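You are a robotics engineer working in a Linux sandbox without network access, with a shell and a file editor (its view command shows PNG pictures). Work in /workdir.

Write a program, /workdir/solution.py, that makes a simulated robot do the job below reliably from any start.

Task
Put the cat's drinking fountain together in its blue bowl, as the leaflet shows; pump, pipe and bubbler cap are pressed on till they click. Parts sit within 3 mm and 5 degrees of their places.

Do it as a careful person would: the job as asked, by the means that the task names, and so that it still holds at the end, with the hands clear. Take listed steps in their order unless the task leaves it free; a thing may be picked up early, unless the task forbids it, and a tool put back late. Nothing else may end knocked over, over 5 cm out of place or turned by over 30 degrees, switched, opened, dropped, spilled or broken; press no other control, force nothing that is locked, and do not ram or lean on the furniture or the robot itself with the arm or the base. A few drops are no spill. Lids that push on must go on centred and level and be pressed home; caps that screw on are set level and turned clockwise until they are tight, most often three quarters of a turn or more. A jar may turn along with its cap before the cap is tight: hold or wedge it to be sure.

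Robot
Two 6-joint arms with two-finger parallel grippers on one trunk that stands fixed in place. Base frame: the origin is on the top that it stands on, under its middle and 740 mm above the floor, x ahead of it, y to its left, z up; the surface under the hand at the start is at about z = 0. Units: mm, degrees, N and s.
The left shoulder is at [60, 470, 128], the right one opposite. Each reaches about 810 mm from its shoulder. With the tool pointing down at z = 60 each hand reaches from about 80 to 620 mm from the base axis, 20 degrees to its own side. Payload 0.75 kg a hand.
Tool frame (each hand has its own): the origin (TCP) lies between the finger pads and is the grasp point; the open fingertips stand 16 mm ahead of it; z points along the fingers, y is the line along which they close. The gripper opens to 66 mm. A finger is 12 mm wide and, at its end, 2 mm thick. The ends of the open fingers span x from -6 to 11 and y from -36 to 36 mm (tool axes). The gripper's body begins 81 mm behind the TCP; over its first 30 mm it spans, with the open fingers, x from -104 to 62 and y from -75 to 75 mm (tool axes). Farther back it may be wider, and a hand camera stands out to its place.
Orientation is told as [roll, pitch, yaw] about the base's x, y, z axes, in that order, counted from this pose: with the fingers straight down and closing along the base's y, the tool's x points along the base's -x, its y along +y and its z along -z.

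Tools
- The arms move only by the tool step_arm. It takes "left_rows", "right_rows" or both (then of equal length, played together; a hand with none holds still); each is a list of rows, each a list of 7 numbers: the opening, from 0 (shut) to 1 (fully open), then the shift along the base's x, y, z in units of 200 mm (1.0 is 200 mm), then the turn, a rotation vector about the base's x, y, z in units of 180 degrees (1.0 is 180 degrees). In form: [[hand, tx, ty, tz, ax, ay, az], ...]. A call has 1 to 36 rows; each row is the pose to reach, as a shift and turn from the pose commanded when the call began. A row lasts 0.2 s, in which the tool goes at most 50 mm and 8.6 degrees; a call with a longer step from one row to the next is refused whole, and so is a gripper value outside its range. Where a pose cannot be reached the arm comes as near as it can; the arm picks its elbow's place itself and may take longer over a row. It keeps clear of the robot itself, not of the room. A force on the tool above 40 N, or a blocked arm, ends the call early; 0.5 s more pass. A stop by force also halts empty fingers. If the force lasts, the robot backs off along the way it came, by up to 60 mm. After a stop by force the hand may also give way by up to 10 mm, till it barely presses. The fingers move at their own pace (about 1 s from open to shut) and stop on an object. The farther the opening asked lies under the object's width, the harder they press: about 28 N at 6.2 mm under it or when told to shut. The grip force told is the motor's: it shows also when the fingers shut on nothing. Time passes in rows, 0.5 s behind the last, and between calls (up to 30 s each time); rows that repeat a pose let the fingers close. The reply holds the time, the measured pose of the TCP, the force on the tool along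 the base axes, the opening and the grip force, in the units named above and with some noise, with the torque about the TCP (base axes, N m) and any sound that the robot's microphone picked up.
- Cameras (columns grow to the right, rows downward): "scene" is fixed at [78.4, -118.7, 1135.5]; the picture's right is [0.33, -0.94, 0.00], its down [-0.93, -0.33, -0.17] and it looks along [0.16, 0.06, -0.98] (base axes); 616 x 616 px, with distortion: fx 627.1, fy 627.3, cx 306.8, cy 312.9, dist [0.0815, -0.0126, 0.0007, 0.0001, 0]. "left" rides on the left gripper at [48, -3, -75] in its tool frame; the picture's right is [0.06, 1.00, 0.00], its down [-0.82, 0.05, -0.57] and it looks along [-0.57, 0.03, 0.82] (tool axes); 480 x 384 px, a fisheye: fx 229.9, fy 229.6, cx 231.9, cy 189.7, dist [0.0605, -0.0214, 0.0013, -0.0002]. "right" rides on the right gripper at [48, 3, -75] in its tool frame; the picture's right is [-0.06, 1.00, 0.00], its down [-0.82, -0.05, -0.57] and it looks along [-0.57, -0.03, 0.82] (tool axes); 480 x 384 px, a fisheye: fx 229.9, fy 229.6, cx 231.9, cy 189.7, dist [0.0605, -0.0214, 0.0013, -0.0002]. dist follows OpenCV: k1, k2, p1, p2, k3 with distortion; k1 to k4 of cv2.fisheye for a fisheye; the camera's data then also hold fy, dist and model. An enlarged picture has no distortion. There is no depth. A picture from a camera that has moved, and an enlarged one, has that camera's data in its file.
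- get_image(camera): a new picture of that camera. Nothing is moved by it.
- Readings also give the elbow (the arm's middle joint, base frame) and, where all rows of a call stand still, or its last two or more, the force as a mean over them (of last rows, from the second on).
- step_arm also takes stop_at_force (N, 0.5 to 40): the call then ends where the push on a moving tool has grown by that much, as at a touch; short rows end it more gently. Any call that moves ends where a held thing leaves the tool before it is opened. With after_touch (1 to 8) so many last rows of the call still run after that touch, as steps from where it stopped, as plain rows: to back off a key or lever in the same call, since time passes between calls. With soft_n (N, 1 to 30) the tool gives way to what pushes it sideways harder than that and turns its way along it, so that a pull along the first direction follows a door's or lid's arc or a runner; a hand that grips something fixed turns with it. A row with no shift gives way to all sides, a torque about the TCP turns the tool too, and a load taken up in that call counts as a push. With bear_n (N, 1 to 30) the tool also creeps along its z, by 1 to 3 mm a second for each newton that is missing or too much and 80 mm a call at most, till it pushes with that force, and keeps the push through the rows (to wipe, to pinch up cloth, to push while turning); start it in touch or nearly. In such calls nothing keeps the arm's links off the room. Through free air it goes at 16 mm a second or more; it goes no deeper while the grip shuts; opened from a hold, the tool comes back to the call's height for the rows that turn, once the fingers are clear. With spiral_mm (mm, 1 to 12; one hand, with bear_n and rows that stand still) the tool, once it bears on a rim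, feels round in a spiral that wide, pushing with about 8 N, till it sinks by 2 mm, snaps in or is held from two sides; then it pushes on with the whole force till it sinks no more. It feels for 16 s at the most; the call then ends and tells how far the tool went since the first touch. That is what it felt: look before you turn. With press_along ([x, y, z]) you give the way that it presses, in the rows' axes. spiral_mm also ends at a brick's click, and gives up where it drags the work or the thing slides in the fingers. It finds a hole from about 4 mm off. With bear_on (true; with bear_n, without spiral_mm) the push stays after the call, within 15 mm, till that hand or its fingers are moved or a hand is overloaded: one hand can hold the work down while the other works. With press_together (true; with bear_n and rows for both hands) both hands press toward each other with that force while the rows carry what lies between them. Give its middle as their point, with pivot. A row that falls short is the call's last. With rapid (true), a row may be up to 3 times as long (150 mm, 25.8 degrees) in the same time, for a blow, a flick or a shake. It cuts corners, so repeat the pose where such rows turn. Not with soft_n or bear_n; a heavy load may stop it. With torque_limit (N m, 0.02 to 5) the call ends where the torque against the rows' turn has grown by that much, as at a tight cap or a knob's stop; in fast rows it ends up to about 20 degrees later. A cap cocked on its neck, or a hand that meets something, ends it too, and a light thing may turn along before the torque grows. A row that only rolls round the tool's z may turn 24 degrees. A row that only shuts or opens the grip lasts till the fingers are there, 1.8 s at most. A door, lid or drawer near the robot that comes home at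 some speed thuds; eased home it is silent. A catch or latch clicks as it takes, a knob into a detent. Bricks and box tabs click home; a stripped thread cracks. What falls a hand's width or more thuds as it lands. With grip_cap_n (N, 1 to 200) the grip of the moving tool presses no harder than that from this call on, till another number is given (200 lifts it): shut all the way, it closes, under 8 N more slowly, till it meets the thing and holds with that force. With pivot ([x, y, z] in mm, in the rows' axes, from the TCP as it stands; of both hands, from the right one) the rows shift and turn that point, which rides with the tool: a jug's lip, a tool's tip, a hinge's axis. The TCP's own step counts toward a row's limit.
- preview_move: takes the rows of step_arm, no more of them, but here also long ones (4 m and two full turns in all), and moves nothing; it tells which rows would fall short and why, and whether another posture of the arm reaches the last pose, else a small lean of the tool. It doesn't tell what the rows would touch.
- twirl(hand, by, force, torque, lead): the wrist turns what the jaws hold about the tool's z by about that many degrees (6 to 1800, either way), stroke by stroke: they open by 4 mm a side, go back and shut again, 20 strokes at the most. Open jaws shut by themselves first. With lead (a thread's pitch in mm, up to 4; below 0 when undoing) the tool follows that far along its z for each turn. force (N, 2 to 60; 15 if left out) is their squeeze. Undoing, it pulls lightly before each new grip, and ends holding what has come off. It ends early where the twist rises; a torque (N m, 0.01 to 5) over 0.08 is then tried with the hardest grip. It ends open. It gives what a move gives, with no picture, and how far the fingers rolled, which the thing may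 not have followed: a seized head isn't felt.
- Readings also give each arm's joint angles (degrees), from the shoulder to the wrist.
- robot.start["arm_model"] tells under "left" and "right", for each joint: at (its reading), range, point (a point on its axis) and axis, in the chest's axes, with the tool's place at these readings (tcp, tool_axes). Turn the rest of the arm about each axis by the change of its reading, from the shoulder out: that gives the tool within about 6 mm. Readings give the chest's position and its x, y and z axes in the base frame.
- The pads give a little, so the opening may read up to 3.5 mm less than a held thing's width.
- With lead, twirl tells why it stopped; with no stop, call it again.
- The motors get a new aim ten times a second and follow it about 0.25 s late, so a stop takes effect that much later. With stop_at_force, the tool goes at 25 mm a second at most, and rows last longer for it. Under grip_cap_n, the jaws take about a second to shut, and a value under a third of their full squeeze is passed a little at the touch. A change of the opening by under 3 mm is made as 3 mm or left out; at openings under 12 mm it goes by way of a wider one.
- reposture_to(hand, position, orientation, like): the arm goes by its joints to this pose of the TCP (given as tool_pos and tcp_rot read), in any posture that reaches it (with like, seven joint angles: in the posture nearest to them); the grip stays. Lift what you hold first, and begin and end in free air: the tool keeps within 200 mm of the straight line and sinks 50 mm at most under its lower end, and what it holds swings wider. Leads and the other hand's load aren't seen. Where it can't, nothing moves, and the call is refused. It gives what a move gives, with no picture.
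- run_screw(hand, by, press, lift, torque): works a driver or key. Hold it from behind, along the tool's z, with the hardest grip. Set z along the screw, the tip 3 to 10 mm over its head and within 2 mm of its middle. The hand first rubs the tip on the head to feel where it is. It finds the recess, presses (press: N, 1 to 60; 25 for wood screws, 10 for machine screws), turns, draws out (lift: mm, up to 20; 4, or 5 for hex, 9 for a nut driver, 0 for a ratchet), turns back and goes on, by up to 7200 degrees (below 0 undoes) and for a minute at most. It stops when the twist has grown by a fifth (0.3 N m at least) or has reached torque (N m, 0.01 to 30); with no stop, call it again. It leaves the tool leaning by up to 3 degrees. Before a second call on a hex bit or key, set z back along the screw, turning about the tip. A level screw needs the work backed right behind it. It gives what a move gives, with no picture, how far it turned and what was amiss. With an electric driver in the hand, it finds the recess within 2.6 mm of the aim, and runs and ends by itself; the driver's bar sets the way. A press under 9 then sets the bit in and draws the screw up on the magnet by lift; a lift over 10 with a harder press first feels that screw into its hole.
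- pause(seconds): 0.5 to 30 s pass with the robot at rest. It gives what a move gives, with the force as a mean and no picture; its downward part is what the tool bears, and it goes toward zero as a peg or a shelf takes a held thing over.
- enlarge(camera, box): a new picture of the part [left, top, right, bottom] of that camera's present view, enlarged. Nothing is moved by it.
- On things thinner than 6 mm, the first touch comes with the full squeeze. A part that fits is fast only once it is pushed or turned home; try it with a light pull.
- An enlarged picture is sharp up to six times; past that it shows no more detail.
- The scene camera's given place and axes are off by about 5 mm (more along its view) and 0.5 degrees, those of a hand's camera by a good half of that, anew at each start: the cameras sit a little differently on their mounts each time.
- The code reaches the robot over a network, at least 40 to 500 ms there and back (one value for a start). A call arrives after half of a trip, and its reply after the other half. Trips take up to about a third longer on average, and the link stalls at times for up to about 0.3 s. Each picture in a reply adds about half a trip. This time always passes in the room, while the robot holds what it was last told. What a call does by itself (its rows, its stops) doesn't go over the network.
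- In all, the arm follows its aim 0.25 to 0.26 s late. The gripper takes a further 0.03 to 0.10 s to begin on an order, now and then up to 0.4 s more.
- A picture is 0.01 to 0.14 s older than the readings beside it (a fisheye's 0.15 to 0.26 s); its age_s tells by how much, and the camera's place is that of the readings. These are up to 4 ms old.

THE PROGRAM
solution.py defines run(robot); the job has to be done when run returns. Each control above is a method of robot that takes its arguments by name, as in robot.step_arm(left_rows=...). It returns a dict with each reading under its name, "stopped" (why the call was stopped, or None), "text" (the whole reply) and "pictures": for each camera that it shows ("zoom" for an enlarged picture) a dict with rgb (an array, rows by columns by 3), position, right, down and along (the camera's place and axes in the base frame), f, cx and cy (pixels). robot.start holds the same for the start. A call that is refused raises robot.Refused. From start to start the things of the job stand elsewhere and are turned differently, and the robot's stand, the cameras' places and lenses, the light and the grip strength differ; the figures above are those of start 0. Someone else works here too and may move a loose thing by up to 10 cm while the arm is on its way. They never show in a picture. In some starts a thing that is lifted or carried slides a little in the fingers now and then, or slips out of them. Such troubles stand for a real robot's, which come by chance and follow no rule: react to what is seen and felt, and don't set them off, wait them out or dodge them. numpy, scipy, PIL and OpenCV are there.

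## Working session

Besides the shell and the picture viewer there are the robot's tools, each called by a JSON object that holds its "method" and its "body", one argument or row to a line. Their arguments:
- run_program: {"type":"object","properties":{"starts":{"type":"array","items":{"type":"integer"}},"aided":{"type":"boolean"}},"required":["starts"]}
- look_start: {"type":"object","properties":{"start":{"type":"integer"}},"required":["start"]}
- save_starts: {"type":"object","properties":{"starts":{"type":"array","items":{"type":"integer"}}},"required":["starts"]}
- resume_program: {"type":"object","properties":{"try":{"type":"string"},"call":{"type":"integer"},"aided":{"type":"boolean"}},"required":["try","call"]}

Start 0 reads:
time_s: 0.0
left_tool_pos: [350.6, 37.2, 228.2]
left_tcp_rot: [1.1, 0.7, -0.5]
left_ft_force: [0.7, 0.2, -0.1]
left_wrist_torque: [0.01, -0.03, 0.03]
left_finger_gap: 66.0
left_gripper_force: 0.1
left_joint angles: [56.1, 46.7, 0.0, 16.0, 0.0, 118.6, 55.6]
left_elbow: [204.7, 255.0, 290.1]
right_tool_pos: [327.6, -259.2, 266.1]
right_tcp_rot: [-0.7, 0.9, 0.2]
right_ft_force: [0.5, 0.2, -0.1]
right_wrist_torque: [0.02, 0.02, -0.01]
right_finger_gap: 66.0
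right_gripper_force: 0.1
right_joint angles: [38.2, -2.4, 0.0, 85.6, 0.0, 98.0, 37.9]
right_elbow: [96.9, -441.0, 430.0]
chest position: [-0.1, 0.0, 128.1]
chest axes: [[1.0, -0.0002, 0.0], [0.0002, 1.0, 0.0], [0.0, 0.0, 1.0]]
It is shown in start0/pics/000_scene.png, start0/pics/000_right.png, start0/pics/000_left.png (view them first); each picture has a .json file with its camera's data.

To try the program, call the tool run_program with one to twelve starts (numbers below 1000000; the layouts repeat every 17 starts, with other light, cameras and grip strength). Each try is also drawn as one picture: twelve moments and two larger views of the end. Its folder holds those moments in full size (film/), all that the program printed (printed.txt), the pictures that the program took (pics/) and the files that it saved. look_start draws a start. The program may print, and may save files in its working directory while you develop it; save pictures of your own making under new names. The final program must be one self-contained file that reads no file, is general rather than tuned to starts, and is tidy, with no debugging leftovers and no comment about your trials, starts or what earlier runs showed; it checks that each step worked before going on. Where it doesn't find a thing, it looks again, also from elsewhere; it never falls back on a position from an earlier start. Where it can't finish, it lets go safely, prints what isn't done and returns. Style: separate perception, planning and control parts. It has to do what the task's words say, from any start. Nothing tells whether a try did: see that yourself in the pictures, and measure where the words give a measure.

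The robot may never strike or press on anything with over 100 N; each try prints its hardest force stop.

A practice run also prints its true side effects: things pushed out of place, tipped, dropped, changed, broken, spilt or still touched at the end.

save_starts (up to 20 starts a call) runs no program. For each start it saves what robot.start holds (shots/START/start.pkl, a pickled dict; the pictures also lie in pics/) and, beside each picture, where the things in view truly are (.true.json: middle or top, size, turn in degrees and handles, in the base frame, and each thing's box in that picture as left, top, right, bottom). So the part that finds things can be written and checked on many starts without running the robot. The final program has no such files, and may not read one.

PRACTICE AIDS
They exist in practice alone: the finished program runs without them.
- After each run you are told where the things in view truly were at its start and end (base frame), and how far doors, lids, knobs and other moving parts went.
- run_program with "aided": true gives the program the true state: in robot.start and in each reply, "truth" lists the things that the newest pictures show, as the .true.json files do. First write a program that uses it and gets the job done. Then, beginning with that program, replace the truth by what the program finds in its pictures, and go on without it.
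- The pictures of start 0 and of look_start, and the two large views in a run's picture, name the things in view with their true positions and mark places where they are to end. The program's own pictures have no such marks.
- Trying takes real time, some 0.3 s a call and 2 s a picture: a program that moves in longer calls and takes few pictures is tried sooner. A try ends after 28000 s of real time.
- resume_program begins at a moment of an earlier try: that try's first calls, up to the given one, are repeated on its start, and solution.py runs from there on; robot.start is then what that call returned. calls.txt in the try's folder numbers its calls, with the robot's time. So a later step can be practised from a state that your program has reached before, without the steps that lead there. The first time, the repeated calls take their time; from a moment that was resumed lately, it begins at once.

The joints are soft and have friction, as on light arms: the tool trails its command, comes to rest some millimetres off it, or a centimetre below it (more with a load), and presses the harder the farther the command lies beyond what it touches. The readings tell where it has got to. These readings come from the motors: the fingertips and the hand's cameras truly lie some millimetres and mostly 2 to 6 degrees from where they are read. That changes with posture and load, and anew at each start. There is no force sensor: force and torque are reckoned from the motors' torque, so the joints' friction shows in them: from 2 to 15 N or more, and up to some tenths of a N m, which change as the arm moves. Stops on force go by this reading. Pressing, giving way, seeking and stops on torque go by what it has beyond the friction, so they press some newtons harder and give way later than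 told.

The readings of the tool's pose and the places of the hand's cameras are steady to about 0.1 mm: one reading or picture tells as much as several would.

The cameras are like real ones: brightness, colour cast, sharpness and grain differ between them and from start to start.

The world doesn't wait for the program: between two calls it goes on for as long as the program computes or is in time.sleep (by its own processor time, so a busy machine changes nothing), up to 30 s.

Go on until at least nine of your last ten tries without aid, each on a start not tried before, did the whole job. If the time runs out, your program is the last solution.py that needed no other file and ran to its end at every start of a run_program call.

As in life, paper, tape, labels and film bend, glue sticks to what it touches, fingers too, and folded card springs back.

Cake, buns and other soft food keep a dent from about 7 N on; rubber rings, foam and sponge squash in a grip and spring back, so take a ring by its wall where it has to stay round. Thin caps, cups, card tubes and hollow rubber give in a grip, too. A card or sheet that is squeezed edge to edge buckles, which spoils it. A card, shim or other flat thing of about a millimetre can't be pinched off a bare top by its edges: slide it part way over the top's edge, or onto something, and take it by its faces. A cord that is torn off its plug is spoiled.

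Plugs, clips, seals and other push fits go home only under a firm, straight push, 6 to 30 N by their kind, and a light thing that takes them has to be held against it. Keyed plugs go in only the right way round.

```bash
cd /workdir; ls -laR . | head -50; cat start0/pics/*.json; nproc; free -g; python3 -c "import cv2, scipy, numpy; print(cv2.__version__, scipy.__version__, numpy.__version__)"
```

```text
.:
total 16
drwxr-xr-x  4 agent agent 4096 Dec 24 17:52 .
drwxr-xr-x 22 root  root  4096 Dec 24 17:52 ..
drwxr-xr-x  2 agent agent 4096 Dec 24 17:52 pics
drwxr-xr-x  3 agent agent 4096 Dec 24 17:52 start0

./pics:
total 8
drwxr-xr-x 2 agent agent 4096 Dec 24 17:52 .
drwxr-xr-x 4 agent agent 4096 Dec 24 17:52 ..

./start0:
total 12
drwxr-xr-x 3 agent agent 4096 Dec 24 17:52 .
drwxr-xr-x 4 agent agent 4096 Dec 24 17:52 ..
drwxr-xr-x 2 agent agent 4096 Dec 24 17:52 pics

./start0/pics:
total 1192
drwxr-xr-x 2 agent agent   4096 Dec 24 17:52 .
drwxr-xr-x 3 agent agent   4096 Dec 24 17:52 ..
-rw-r--r-- 1 agent agent    271 Jan  1  1970 000_left.json
-rw-r--r-- 1 agent agent 299427 Jan  1  1970 000_left.png
-rw-r--r-- 1 agent agent    275 Jan  1  1970 000_right.json
-rw-r--r-- 1 agent agent 305351 Jan  1  1970 000_right.png
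-rw-r--r-- 1 agent agent    274 Jan  1  1970 000_scene.json
-rw-r--r-- 1 agent agent 588491 Jan  1  1970 000_scene.png
{"position": [304.0, 33.2, 304.3], "right": [-0.0509, 0.9985, 0.0191], "down": [0.8248, 0.0312, 0.5645], "along": [0.5631, 0.0445, -0.8251], "f": 229.9, "cx": 231.9, "cy": 189.7, "fy": 229.6, "dist": [0.0605, -0.0214, 0.0013, -0.0002], "model": "fisheye", "age_s": 0.225}{"position": [281.2, -255.0, 343.2], "right": [0.0564, 0.9984, -0.0144], "down": [0.8266, -0.0385, 0.5616], "along": [0.5601, -0.0436, -0.8273], "f": 229.9, "cx": 231.9, "cy": 189.7, "fy": 229.6, "dist": [0.0605, -0.0214, 0.0013, -0.0002], "model": "fisheye", "age_s": 0.173}{"position": [78.4, -118.7, 1135.5], "right": [0.3301, -0.9439, 0.0], "down": [-0.9297, -0.3251, -0.1732], "along": [0.1635, 0.0572, -0.9849], "f": 627.1, "cx": 306.8, "cy": 312.9, "fy": 627.3, "dist": [0.0815, -0.0126, 0.0007, 0.0001, 0], "model": "radial", "age_s": 0.044}2
               total        used        free      shared  buff/cache   available
Mem:               3           0           3           0           0           3
Swap:              0           0           0
4.12.0 1.16.1 2.3.5
```

View /workdir/start0/pics/000_scene.png

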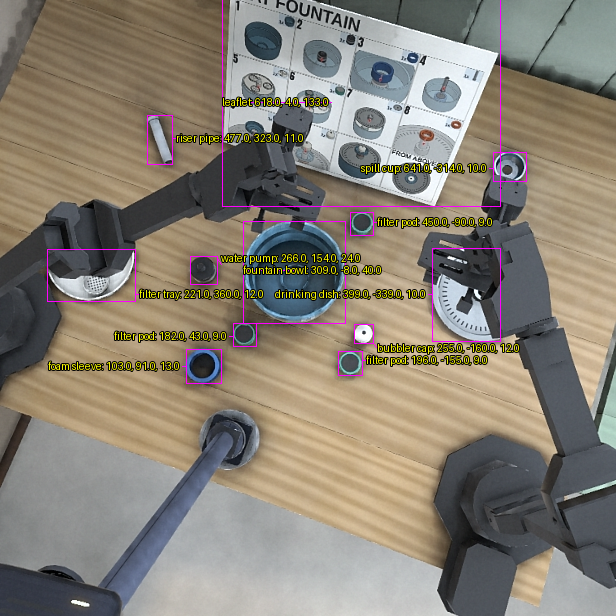

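View /workdir/start0/pics/000_right.png

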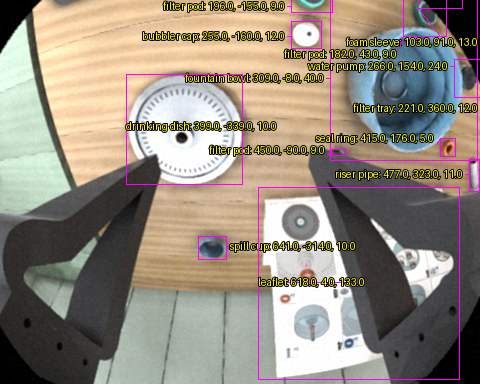

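View /workdir/start0/pics/000_left.png

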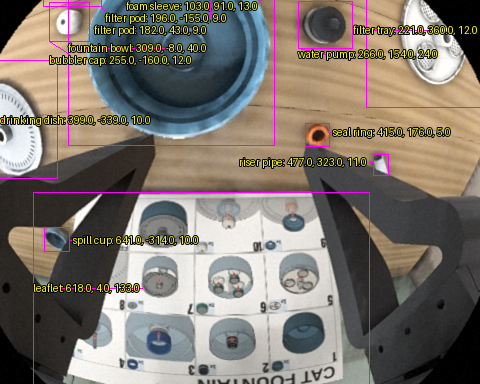

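{"method": "save_starts", "body": {
  "starts": [0,1,2,3,4,5,6,7,8,9,10,11,12,13,14,15,16]
}}

```text
shots/0: start.pkl, pics/000_scene.true.json, pics/000_right.true.json, pics/000_left.true.json
shots/1: start.pkl, pics/000_scene.true.json, pics/000_right.true.json, pics/000_left.true.json
shots/2: start.pkl, pics/000_scene.true.json, pics/000_right.true.json, pics/000_left.true.json
shots/3: start.pkl, pics/000_scene.true.json, pics/000_right.true.json, pics/000_left.true.json
shots/4: start.pkl, pics/000_scene.true.json, pics/000_right.true.json, pics/000_left.true.json
shots/5: start.pkl, pics/000_scene.true.json, pics/000_right.true.json, pics/000_left.true.json
shots/6: start.pkl, pics/000_scene.true.json, pics/000_right.true.json, pics/000_left.true.json
shots/7: start.pkl, pics/000_scene.true.json, pics/000_right.true.json, pics/000_left.true.json
shots/8: start.pkl, pics/000_scene.true.json, pics/000_right.true.json, pics/000_left.true.json
shots/9: start.pkl, pics/000_scene.true.json, pics/000_right.true.json, pics/000_left.true.json
shots/10: start.pkl, pics/000_scene.true.json, pics/000_right.true.json, pics/000_left.true.json
shots/11: start.pkl, pics/000_scene.true.json, pics/000_right.true.json, pics/000_left.true.json
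shots/12: start.pkl, pics/000_scene.true.json, pics/000_right.true.json, pics/000_left.true.json
shots/13: start.pkl, pics/000_scene.true.json, pics/000_right.true.json, pics/000_left.true.json
shots/14: start.pkl, pics/000_scene.true.json, pics/000_right.true.json, pics/000_left.true.json
shots/15: start.pkl, pics/000_scene.true.json, pics/000_right.true.json, pics/000_left.true.json
shots/16: start.pkl, pics/000_scene.true.json, pics/000_right.true.json, pics/000_left.true.json
```

{"method": "look_start", "body": {
  "start": 1
}}

```text
time_s: 0.0
left_tool_pos: [339.1, 95.8, 227.8]
left_tcp_rot: [1.0, 0.8, -0.3]
left_ft_force: [-0.3, 0.3, -0.4]
left_wrist_torque: [0.01, -0.02, -0.02]
left_finger_gap: 66.0
left_gripper_force: 0.0
left_joint angles: [53.3, 23.8, 0.0, 56.9, 0.1, 100.7, 52.9]
left_elbow: [165.1, 329.0, 378.9]
right_tool_pos: [319.4, -147.6, 257.0]
right_tcp_rot: [-0.9, 0.7, 0.3]
right_ft_force: [-0.2, 0.1, -0.5]
right_wrist_torque: [0.02, 0.02, -0.01]
right_finger_gap: 66.0
right_gripper_force: 0.0
right_joint angles: [51.2, 12.3, 0.0, 68.5, 0.1, 100.4, 50.8]
right_elbow: [135.9, -375.0, 409.0]
chest position: [0.0, -0.1, 128.2]
chest axes: [[1.0, -0.0002, 0.0], [0.0002, 1.0, 0.0], [0.0, 0.0, 1.0]]
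pictures: runs/002_start1/pics/000_scene.png, runs/002_start1/pics/000_right.png, runs/002_start1/pics/000_left.png
```

```bash
cd /workdir; ls -R shots/0 runs; cat shots/0/pics/000_scene.true.json; echo; cat shots/0/pics/000_left.true.json; python3 -c "
import pickle
d=pickle.load(open('shots/0/start.pkl','rb'))
for k,v in d.items():
    if k=='pictures':
        for c,p in v.items(): print(c,{a:(b if a!='rgb' else b.shape) for a,b in p.items()})
    else: print(k,repr(v))
"
```

```text
runs:
002_start1

runs/002_start1:
pics

runs/002_start1/pics:
000_left.json
000_left.png
000_right.json
000_right.png
000_scene.json
000_scene.png

shots/0:
pics
start.pkl

shots/0/pics:
000_left.json
000_left.png
000_left.true.json
000_right.json
000_right.png
000_right.true.json
000_scene.json
000_scene.png
000_scene.true.json
{"time_s": 0.0, "things": [{"name": "fountain bowl", "centre": [309.0, -8.0, 40.0], "size": [176.0, 176.0, 80.0], "yaw": -1.0, "tilt": 0, "foot_top_z": [0.0, 80.0], "box": [243, 221, 345, 323]}, {"name": "foam sleeve", "centre": [103.0, 91.0, 13.0], "size": [59.0, 59.0, 26.0], "yaw": 89.0, "tilt": 0, "foot_top_z": [0.0, 26.0], "box": [186, 349, 221, 383]}, {"name": "filter tray", "centre": [221.0, 360.0, 12.0], "size": [159.0, 159.0, 24.0], "yaw": -175.0, "tilt": 0, "foot_top_z": [0.0, 24.0], "box": [47, 249, 135, 301]}, {"name": "filter pod", "centre": [196.0, -155.0, 9.0], "size": [40.0, 40.0, 17.0], "yaw": 98.0, "tilt": 0, "foot_top_z": [0.0, 17.0], "box": [338, 351, 362, 375]}, {"name": "filter pod", "centre": [182.0, 43.0, 9.0], "size": [40.0, 40.0, 17.0], "yaw": -168.0, "tilt": 0, "foot_top_z": [0.0, 17.0], "box": [233, 323, 256, 346]}, {"name": "filter pod", "centre": [450.0, -90.0, 9.0], "size": [40.0, 40.0, 17.0], "yaw": 67.0, "tilt": 0, "foot_top_z":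 [0.0, 17.0], "box": [350, 212, 373, 235]}, {"name": "drinking dish", "centre": [399.0, -339.0, 10.0], "size": [178.0, 178.0, 20.0], "yaw": -88.0, "tilt": 0, "foot_top_z": [0.0, 20.0], "box": [432, 248, 500, 341]}, {"name": "seal ring", "centre": [415.0, 176.0, 5.0], "size": [32.0, 32.0, 10.0], "yaw": -77.0, "tilt": 0, "foot_top_z": [0.0, 10.0]}, {"name": "spill cup", "centre": [641.0, -314.0, 10.0], "size": [58.0, 57.0, 20.0], "yaw": 92.0, "tilt": 0, "foot_top_z": [0.0, 20.0], "box": [493, 152, 526, 181]}, {"name": "water pump", "centre": [266.0, 154.0, 24.0], "size": [44.0, 44.0, 48.0], "yaw": -53.0, "tilt": 0, "foot_top_z": [0.0, 48.0], "box": [190, 256, 217, 284]}, {"name": "riser pipe", "centre": [477.0, 323.0, 11.0], "size": [24.0, 24.0, 90.0], "yaw": -141.0, "tilt": 92, "foot_top_z": [-3.0, 24.0], "box": [147, 115, 172, 164]}, {"name": "bubbler cap", "centre": [255.0, -160.0, 12.0], "size": [32.0, 32.0, 23.0], "yaw": 3.0, "tilt": 0, "foot_top_z": [0.0, 23.0], "box": [354, 324, 373, 343]}, {"name": "leaflet", "centre": [618.0, 4.0, 133.0], "size": [420.0, 193.0, 265.0], "yaw": -88.0, "tilt": 0, "foot_top_z": [0.0, 265.0], "box": [222, -3, 500, 206]}]}
{"time_s": 0.0, "things": [{"name": "fountain bowl", "centre": [309.0, -8.0, 40.0], "size": [176.0, 176.0, 80.0], "yaw": -1.0, "tilt": 0, "foot_top_z": [0.0, 80.0], "box": [68, -44, 274, 145]}, {"name": "foam sleeve", "centre": [103.0, 91.0, 13.0], "size": [59.0, 59.0, 26.0], "yaw": 89.0, "tilt": 0, "foot_top_z": [0.0, 26.0], "box": [264, -81, 289, -76]}, {"name": "filter tray", "centre": [221.0, 360.0, 12.0], "size": [159.0, 159.0, 24.0], "yaw": -175.0, "tilt": 0, "foot_top_z": [0.0, 24.0], "box": [366, -44, 492, 107]}, {"name": "filter pod", "centre": [196.0, -155.0, 9.0], "size": [40.0, 40.0, 17.0], "yaw": 98.0, "tilt":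 0, "foot_top_z": [0.0, 17.0], "box": [43, -48, 101, 6]}, {"name": "filter pod", "centre": [182.0, 43.0, 9.0], "size": [40.0, 40.0, 17.0], "yaw": -168.0, "tilt": 0, "foot_top_z": [0.0, 17.0], "box": [213, -68, 252, -35]}, {"name": "filter pod", "centre": [450.0, -90.0, 9.0], "size": [40.0, 40.0, 17.0], "yaw": 67.0, "tilt": 0, "foot_top_z": [0.0, 17.0]}, {"name": "drinking dish", "centre": [399.0, -339.0, 10.0], "size": [178.0, 178.0, 20.0], "yaw": -88.0, "tilt": 0, "foot_top_z": [0.0, 20.0], "box": [-31, 60, 57, 178]}, {"name": "seal ring", "centre": [415.0, 176.0, 5.0], "size": [32.0, 32.0, 10.0], "yaw": -77.0, "tilt": 0, "foot_top_z": [0.0, 10.0], "box": [305, 123, 329, 146]}, {"name": "spill cup", "centre": [641.0, -314.0, 10.0], "size": [58.0, 57.0, 20.0], "yaw": 92.0, "tilt": 0, "foot_top_z": [0.0, 20.0], "box": [44, 227, 69, 251]}, {"name": "water pump", "centre": [266.0, 154.0, 24.0], "size": [44.0, 44.0, 48.0], "yaw": -53.0, "tilt": 0, "foot_top_z": [0.0, 48.0], "box": [298, 1, 352, 48]}, {"name": "riser pipe", "centre": [477.0, 323.0, 11.0], "size": [24.0, 24.0, 90.0], "yaw": -141.0, "tilt": 92, "foot_top_z": [-3.0, 24.0], "box": [373, 154, 388, 175]}, {"name": "bubbler cap", "centre": [255.0, -160.0, 12.0], "size": [32.0, 32.0, 23.0], "yaw": 3.0, "tilt": 0, "foot_top_z": [0.0, 23.0], "box": [49, 2, 89, 41]}, {"name": "leaflet", "centre": [618.0, 4.0, 133.0], "size": [420.0, 193.0, 265.0], "yaw": -88.0, "tilt": 0, "foot_top_z": [0.0, 265.0], "box": [33, 192, 369, 390]}]}stopped None
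text 'time_s: 0.0\nleft_tool_pos: [350.6, 37.2, 228.2]\nleft_tcp_rot: [1.1, 0.7, -0.5]\nleft_ft_force: [0.7, 0.2, -0.1]\nleft_wrist_torque: [0.01, -0.03, 0.03]\nleft_finger_gap: 66.0\nleft_gripper_force: 0.1\nleft_joint angles: [56.1, 46.7, 0.0, 16.0, 0.0, 118.6, 55.6]\nleft_elbow: [204.7, 255.0, 290.1]\nright_tool_pos: [327.6, -259.2, 266.1]\nright_tcp_rot: [-0.7, 0.9, 0.2]\nright_ft_force: [0.5, 0.2, -0.1]\nright_wrist_torque: [0.02, 0.02, -0.01]\nright_finger_gap: 66.0\nright_gripper_force: 0.1\nright_joint angles: [38.2, -2.4, 0.0, 85.6, 0.0, 98.0, 37.9]\nright_elbow: [96.9, -441.0, 430.0]\nchest position: [-0.1, 0.0, 128.1]\nchest axes: [[1.0, -0.0002, 0.0], [0.0002, 1.0, 0.0], [0.0, 0.0, 1.0]]'
time_s 0.0
left_tool_pos [350.6, 37.2, 228.2]
left_tcp_rot [1.1, 0.7, -0.5]
left_ft_force [0.7, 0.2, -0.1]
left_wrist_torque [0.01, -0.03, 0.03]
left_finger_gap 66.0
left_gripper_force 0.1
left_joint angles [56.1, 46.7, 0.0, 16.0, 0.0, 118.6, 55.6]
left_elbow [204.7, 255.0, 290.1]
right_tool_pos [327.6, -259.2, 266.1]
right_tcp_rot [-0.7, 0.9, 0.2]
right_ft_force [0.5, 0.2, -0.1]
right_wrist_torque [0.02, 0.02, -0.01]
right_finger_gap 66.0
right_gripper_force 0.1
right_joint angles [38.2, -2.4, 0.0, 85.6, 0.0, 98.0, 37.9]
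right_elbow [96.9, -441.0, 430.0]
chest position [-0.1, 0.0, 128.1]
chest axes [[1.0, -0.0002, 0.0], [0.0002, 1.0, 0.0], [0.0, 0.0, 1.0]]
scene {'position': array([  78.4, -118.7, 1135.5]), 'right': array([ 0.3301, -0.9439,  0.    ]), 'down': array([-0.9297, -0.3251, -0.1732]), 'along': array([ 0.1635,  0.0572, -0.9849]), 'f': 627.1, 'cx': 306.8, 'cy': 312.9, 'fy': 627.3, 'dist': array([ 0.0815, -0.0126,  0.0007,  0.0001,  0.    ]), 'model': 'radial', 'age_s': 0.044, 'rgb': (616, 616, 3)}
right {'position': array([ 281.2, -255. ,  343.2]), 'right': array([ 0.0564,  0.9984, -0.0144]), 'down': array([ 0.8266, -0.0385,  0.5616]), 'along': array([ 0.5601, -0.0436, -0.8273]), 'f': 229.9, 'cx': 231.9, 'cy': 189.7, 'fy': 229.6, 'dist': array([ 0.0605, -0.0214,  0.0013, -0.0002]), 'model': 'fisheye', 'age_s': 0.173, 'rgb': (384, 480, 3)}
left {'position': array([304. ,  33.2, 304.3]), 'right': array([-0.0509,  0.9985,  0.0191]), 'down': array([0.8248, 0.0312, 0.5645]), 'along': array([ 0.5631,  0.0445, -0.8251]), 'f': 229.9, 'cx': 231.9, 'cy': 189.7, 'fy': 229.6, 'dist': array([ 0.0605, -0.0214,  0.0013, -0.0002]), 'model': 'fisheye', 'age_s': 0.225, 'rgb': (384, 480, 3)}
arm_model {'left': {'at': [56.13, 46.73, 0.0, 15.98, 0.04, 118.65, 55.63], 'range': [[-175.0, 175.0], [-104.0, 70.0], [0.0, 0.0], [2.0, 178.0], [-175.0, 175.0], [-105.0, 126.0], [-175.0, 175.0]], 'point': [[60.0, 470.0, -48.0], [60.0, 470.0, 0.0], [60.0, 470.0, 0.0], [204.5, 254.7, 162.3], [303.6, 107.2, 254.0], [353.1, 33.4, 299.8], [351.7, 35.4, 195.1]], 'axis': [[0.0, 0.0, -1.0], [0.8303, 0.5574, 0.0], [0.0, 0.0, 0.0], [0.8303, 0.5574, 0.0], [-0.4953, 0.7379, -0.4585], [0.8304, 0.5571, -0.0006], [0.0137, -0.0194, 0.9997]], 'slides': [False, False, False, False, False, False, False], 'tcp': [350.5, 37.2, 100.1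], 'tool_axes': [[-0.9999, 0.0081, 0.013], [0.0083, 0.9998, 0.0193], [-0.0129, 0.0194, -0.9997]]}, 'right': {'at': [38.19, -2.39, 0.0, 85.58, 0.04, 98.02, 37.92], 'range': [[-175.0, 175.0], [-104.0, 70.0], [0.0, 0.0], [2.0, 178.0], [-175.0, 175.0], [-105.0, 126.0], [-175.0, 175.0]], 'point': [[60.0, -470.0, -48.0], [60.0, -470.0, 0.0], [60.0, -470.0, 0.0], [96.9, -440.9, 302.3], [253.0, -318.1, 326.0], [331.0, -256.7, 337.8], [329.3, -258.1, 233.1]], 'axis': [[0.0, 0.0, 1.0], [-0.6183, 0.7859, 0.0], [0.0, 0.0, 0.0], [-0.6183, 0.7859, 0.0], [0.7804, 0.614, 0.1185], [-0.6184, 0.7859, 0.0008], [-0.0171, -0.0125, -0.9998]], 'slides': [False, False, False, False, False, False, False], 'tcp': [327.7, -259.2, 138.1], 'tool_axes': [[-0.9999, -0.004, 0.0164], [-0.0042, 0.9999, -0.0124], [-0.0163, -0.0125, -0.9998]]}}
```

View /workdir/runs/002_start1/pics/000_scene.png

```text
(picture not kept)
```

```bash
cd /workdir; mkdir -p tmp; cat > mont.py <<'E'
import sys,cv2,numpy as np
def mont(ims,cols,out,scale=1.0,labels=None):
    ims=[cv2.resize(i,None,fx=scale,fy=scale,interpolation=cv2.INTER_AREA if scale<1 else cv2.INTER_CUBIC) for i in ims]
    h=max(i.shape[0] for i in ims); w=max(i.shape[1] for i in ims)
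    rows=(len(ims)+cols-1)//cols
    M=np.zeros((rows*h,cols*w,3),np.uint8)
    for k,i in enumerate(ims):
        r,c=divmod(k,cols); M[r*h:r*h+i.shape[0],c*w:c*w+i.shape[1]]=i
        if labels: cv2.putText(M,str(labels[k]),(c*w+3,r*h+16),0,0.55,(0,255,255),2)
    cv2.imwrite(out,M)
if __name__=='__main__':
    out,cols,scale=sys.argv[1],int(sys.argv[2]),float(sys.argv[3])
    fs=sys.argv[4:]
    mont([cv2.imread(f) for f in fs],cols,out,scale,[f.split('/')[-1][:-4] for f in fs])
E
python3 - <<'E'
import pickle,cv2,json,numpy as np
from mont import mont
D=[pickle.load(open(f'shots/{i}/start.pkl','rb')) for i in range(17)]
mont([d['pictures']['scene']['rgb'][...,::-1] for d in D[:9]],3,'tmp/a.png',1,list(range(9)))
mont([d['pictures']['scene']['rgb'][...,::-1] for d in D[9:]],3,'tmp/b.png',1,list(range(9,17)))
for i,d in enumerate(D):
    p=d['pictures']['scene']; print(i,p['position'],p['along'],p['f'],p['rgb'].shape,d['pictures']['left']['f'],d['pictures']['left']['rgb'].shape, d['arm_model']['left']['point'][1],d['arm_model']['right']['point'][1], d['chest position'])
E
```

```text
0 [  78.4 -118.7 1135.5] [ 0.1635  0.0572 -0.9849] 627.1 (616, 616, 3) 229.9 (384, 480, 3) [60.0, 470.0, 0.0] [60.0, -470.0, 0.0] [-0.1, 0.0, 128.1]
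1 [-597.4 -827.   865.8] [ 0.6233  0.5775 -0.5273] 728.0 (616, 616, 3) 229.9 (384, 480, 3) [60.0, 470.0, 0.0] [60.0, -470.0, 0.0] [0.0, -0.1, 128.2]
2 [ -37.3 -613.8  932.5] [ 0.3181  0.5175 -0.7944] 660.0 (616, 616, 3) 229.9 (384, 480, 3) [60.0, 470.0, 0.0] [60.0, -470.0, 0.0] [-0.2, -0.0, 128.1]
3 [ -98.4 -518.5  805.9] [ 0.3516  0.5781 -0.7363] 567.2 (616, 616, 3) 229.9 (384, 480, 3) [60.0, 470.0, 0.0] [60.0, -470.0, 0.0] [-0.3, -0.0, 128.0]
4 [   9.9  174.7 1142.3] [ 0.2159 -0.1395 -0.9664] 543.3 (616, 616, 3) 229.9 (384, 480, 3) [60.0, 470.0, 0.0] [60.0, -470.0, 0.0] [0.0, 0.2, 128.0]
5 [-524.  -901.2 1502.4] [ 0.4746  0.487  -0.7332] 823.1 (616, 616, 3) 229.9 (384, 480, 3) [60.0, 470.0, 0.0] [60.0, -470.0, 0.0] [-0.0, 0.0, 128.0]
6 [ -569.8 -1127.2  1238.8] [ 0.4519  0.6308 -0.6308] 823.1 (616, 616, 3) 229.9 (384, 480, 3) [60.0, 470.0, 0.0] [60.0, -470.0, 0.0] [-0.1, 0.0, 128.0]
7 [ -425.4 -1231.   1093.1] [ 0.4392  0.7093 -0.5514] 823.1 (616, 616, 3) 229.9 (384, 480, 3) [60.0, 470.0, 0.0] [60.0, -470.0, 0.0] [0.1, 0.0, 127.9]
8 [ -558.  -1168.8  1142.3] [ 0.4937  0.6319 -0.5974] 823.1 (616, 616, 3) 229.9 (384, 480, 3) [60.0, 470.0, 0.0] [60.0, -470.0, 0.0] [0.3, -0.0, 128.2]
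9 [-435.5 -497.2 1228.6] [ 0.5329  0.3103 -0.7873] 823.1 (616, 616, 3) 229.9 (384, 480, 3) [60.0, 470.0, 0.0] [60.0, -470.0, 0.0] [-0.0, -0.1, 128.0]
10 [-1192.1 -2330.   1066.6] [ 0.5152  0.7929 -0.3253] 823.1 (616, 616, 3) 229.9 (384, 480, 3) [60.0, 470.0, 0.0] [60.0, -470.0, 0.0] [0.0, -0.1, 127.9]
11 [-419.3 -531.3  558.1] [ 0.65    0.5845 -0.4857] 595.6 (616, 616, 3) 229.9 (384, 480, 3) [60.0, 470.0, 0.0] [60.0, -470.0, 0.0] [0.0, -0.1, 127.9]
12 [-157.5 -547.8  962.6] [ 0.3619  0.4588 -0.8115] 569.3 (616, 616, 3) 229.9 (384, 480, 3) [60.0, 470.0, 0.0] [60.0, -470.0, 0.0] [0.2, -0.3, 127.9]
13 [  28.    56.5 1144.7] [ 0.2003 -0.0943 -0.9752] 689.1 (616, 616, 3) 229.9 (384, 480, 3) [60.0, 470.0, 0.0] [60.0, -470.0, 0.0] [0.1, 0.0, 127.9]
14 [ -74.  -157.4 1132. ] [ 0.3123  0.1131 -0.9432] 649.0 (616, 616, 3) 229.9 (384, 480, 3) [60.0, 470.0, 0.0] [60.0, -470.0, 0.0] [-0.0, -0.1, 128.0]
15 [-185.9 -367.4 1000.6] [ 0.4415  0.3215 -0.8377] 629.2 (616, 616, 3) 229.9 (384, 480, 3) [60.0, 470.0, 0.0] [60.0, -470.0, 0.0] [0.0, -0.0, 127.9]
16 [-243.3 -493.8  710.8] [ 0.4958  0.5877 -0.6393] 718.7 (616, 616, 3) 229.9 (384, 480, 3) [60.0, 470.0, 0.0] [60.0, -470.0, 0.0] [0.0, -0.1, 128.0]
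```

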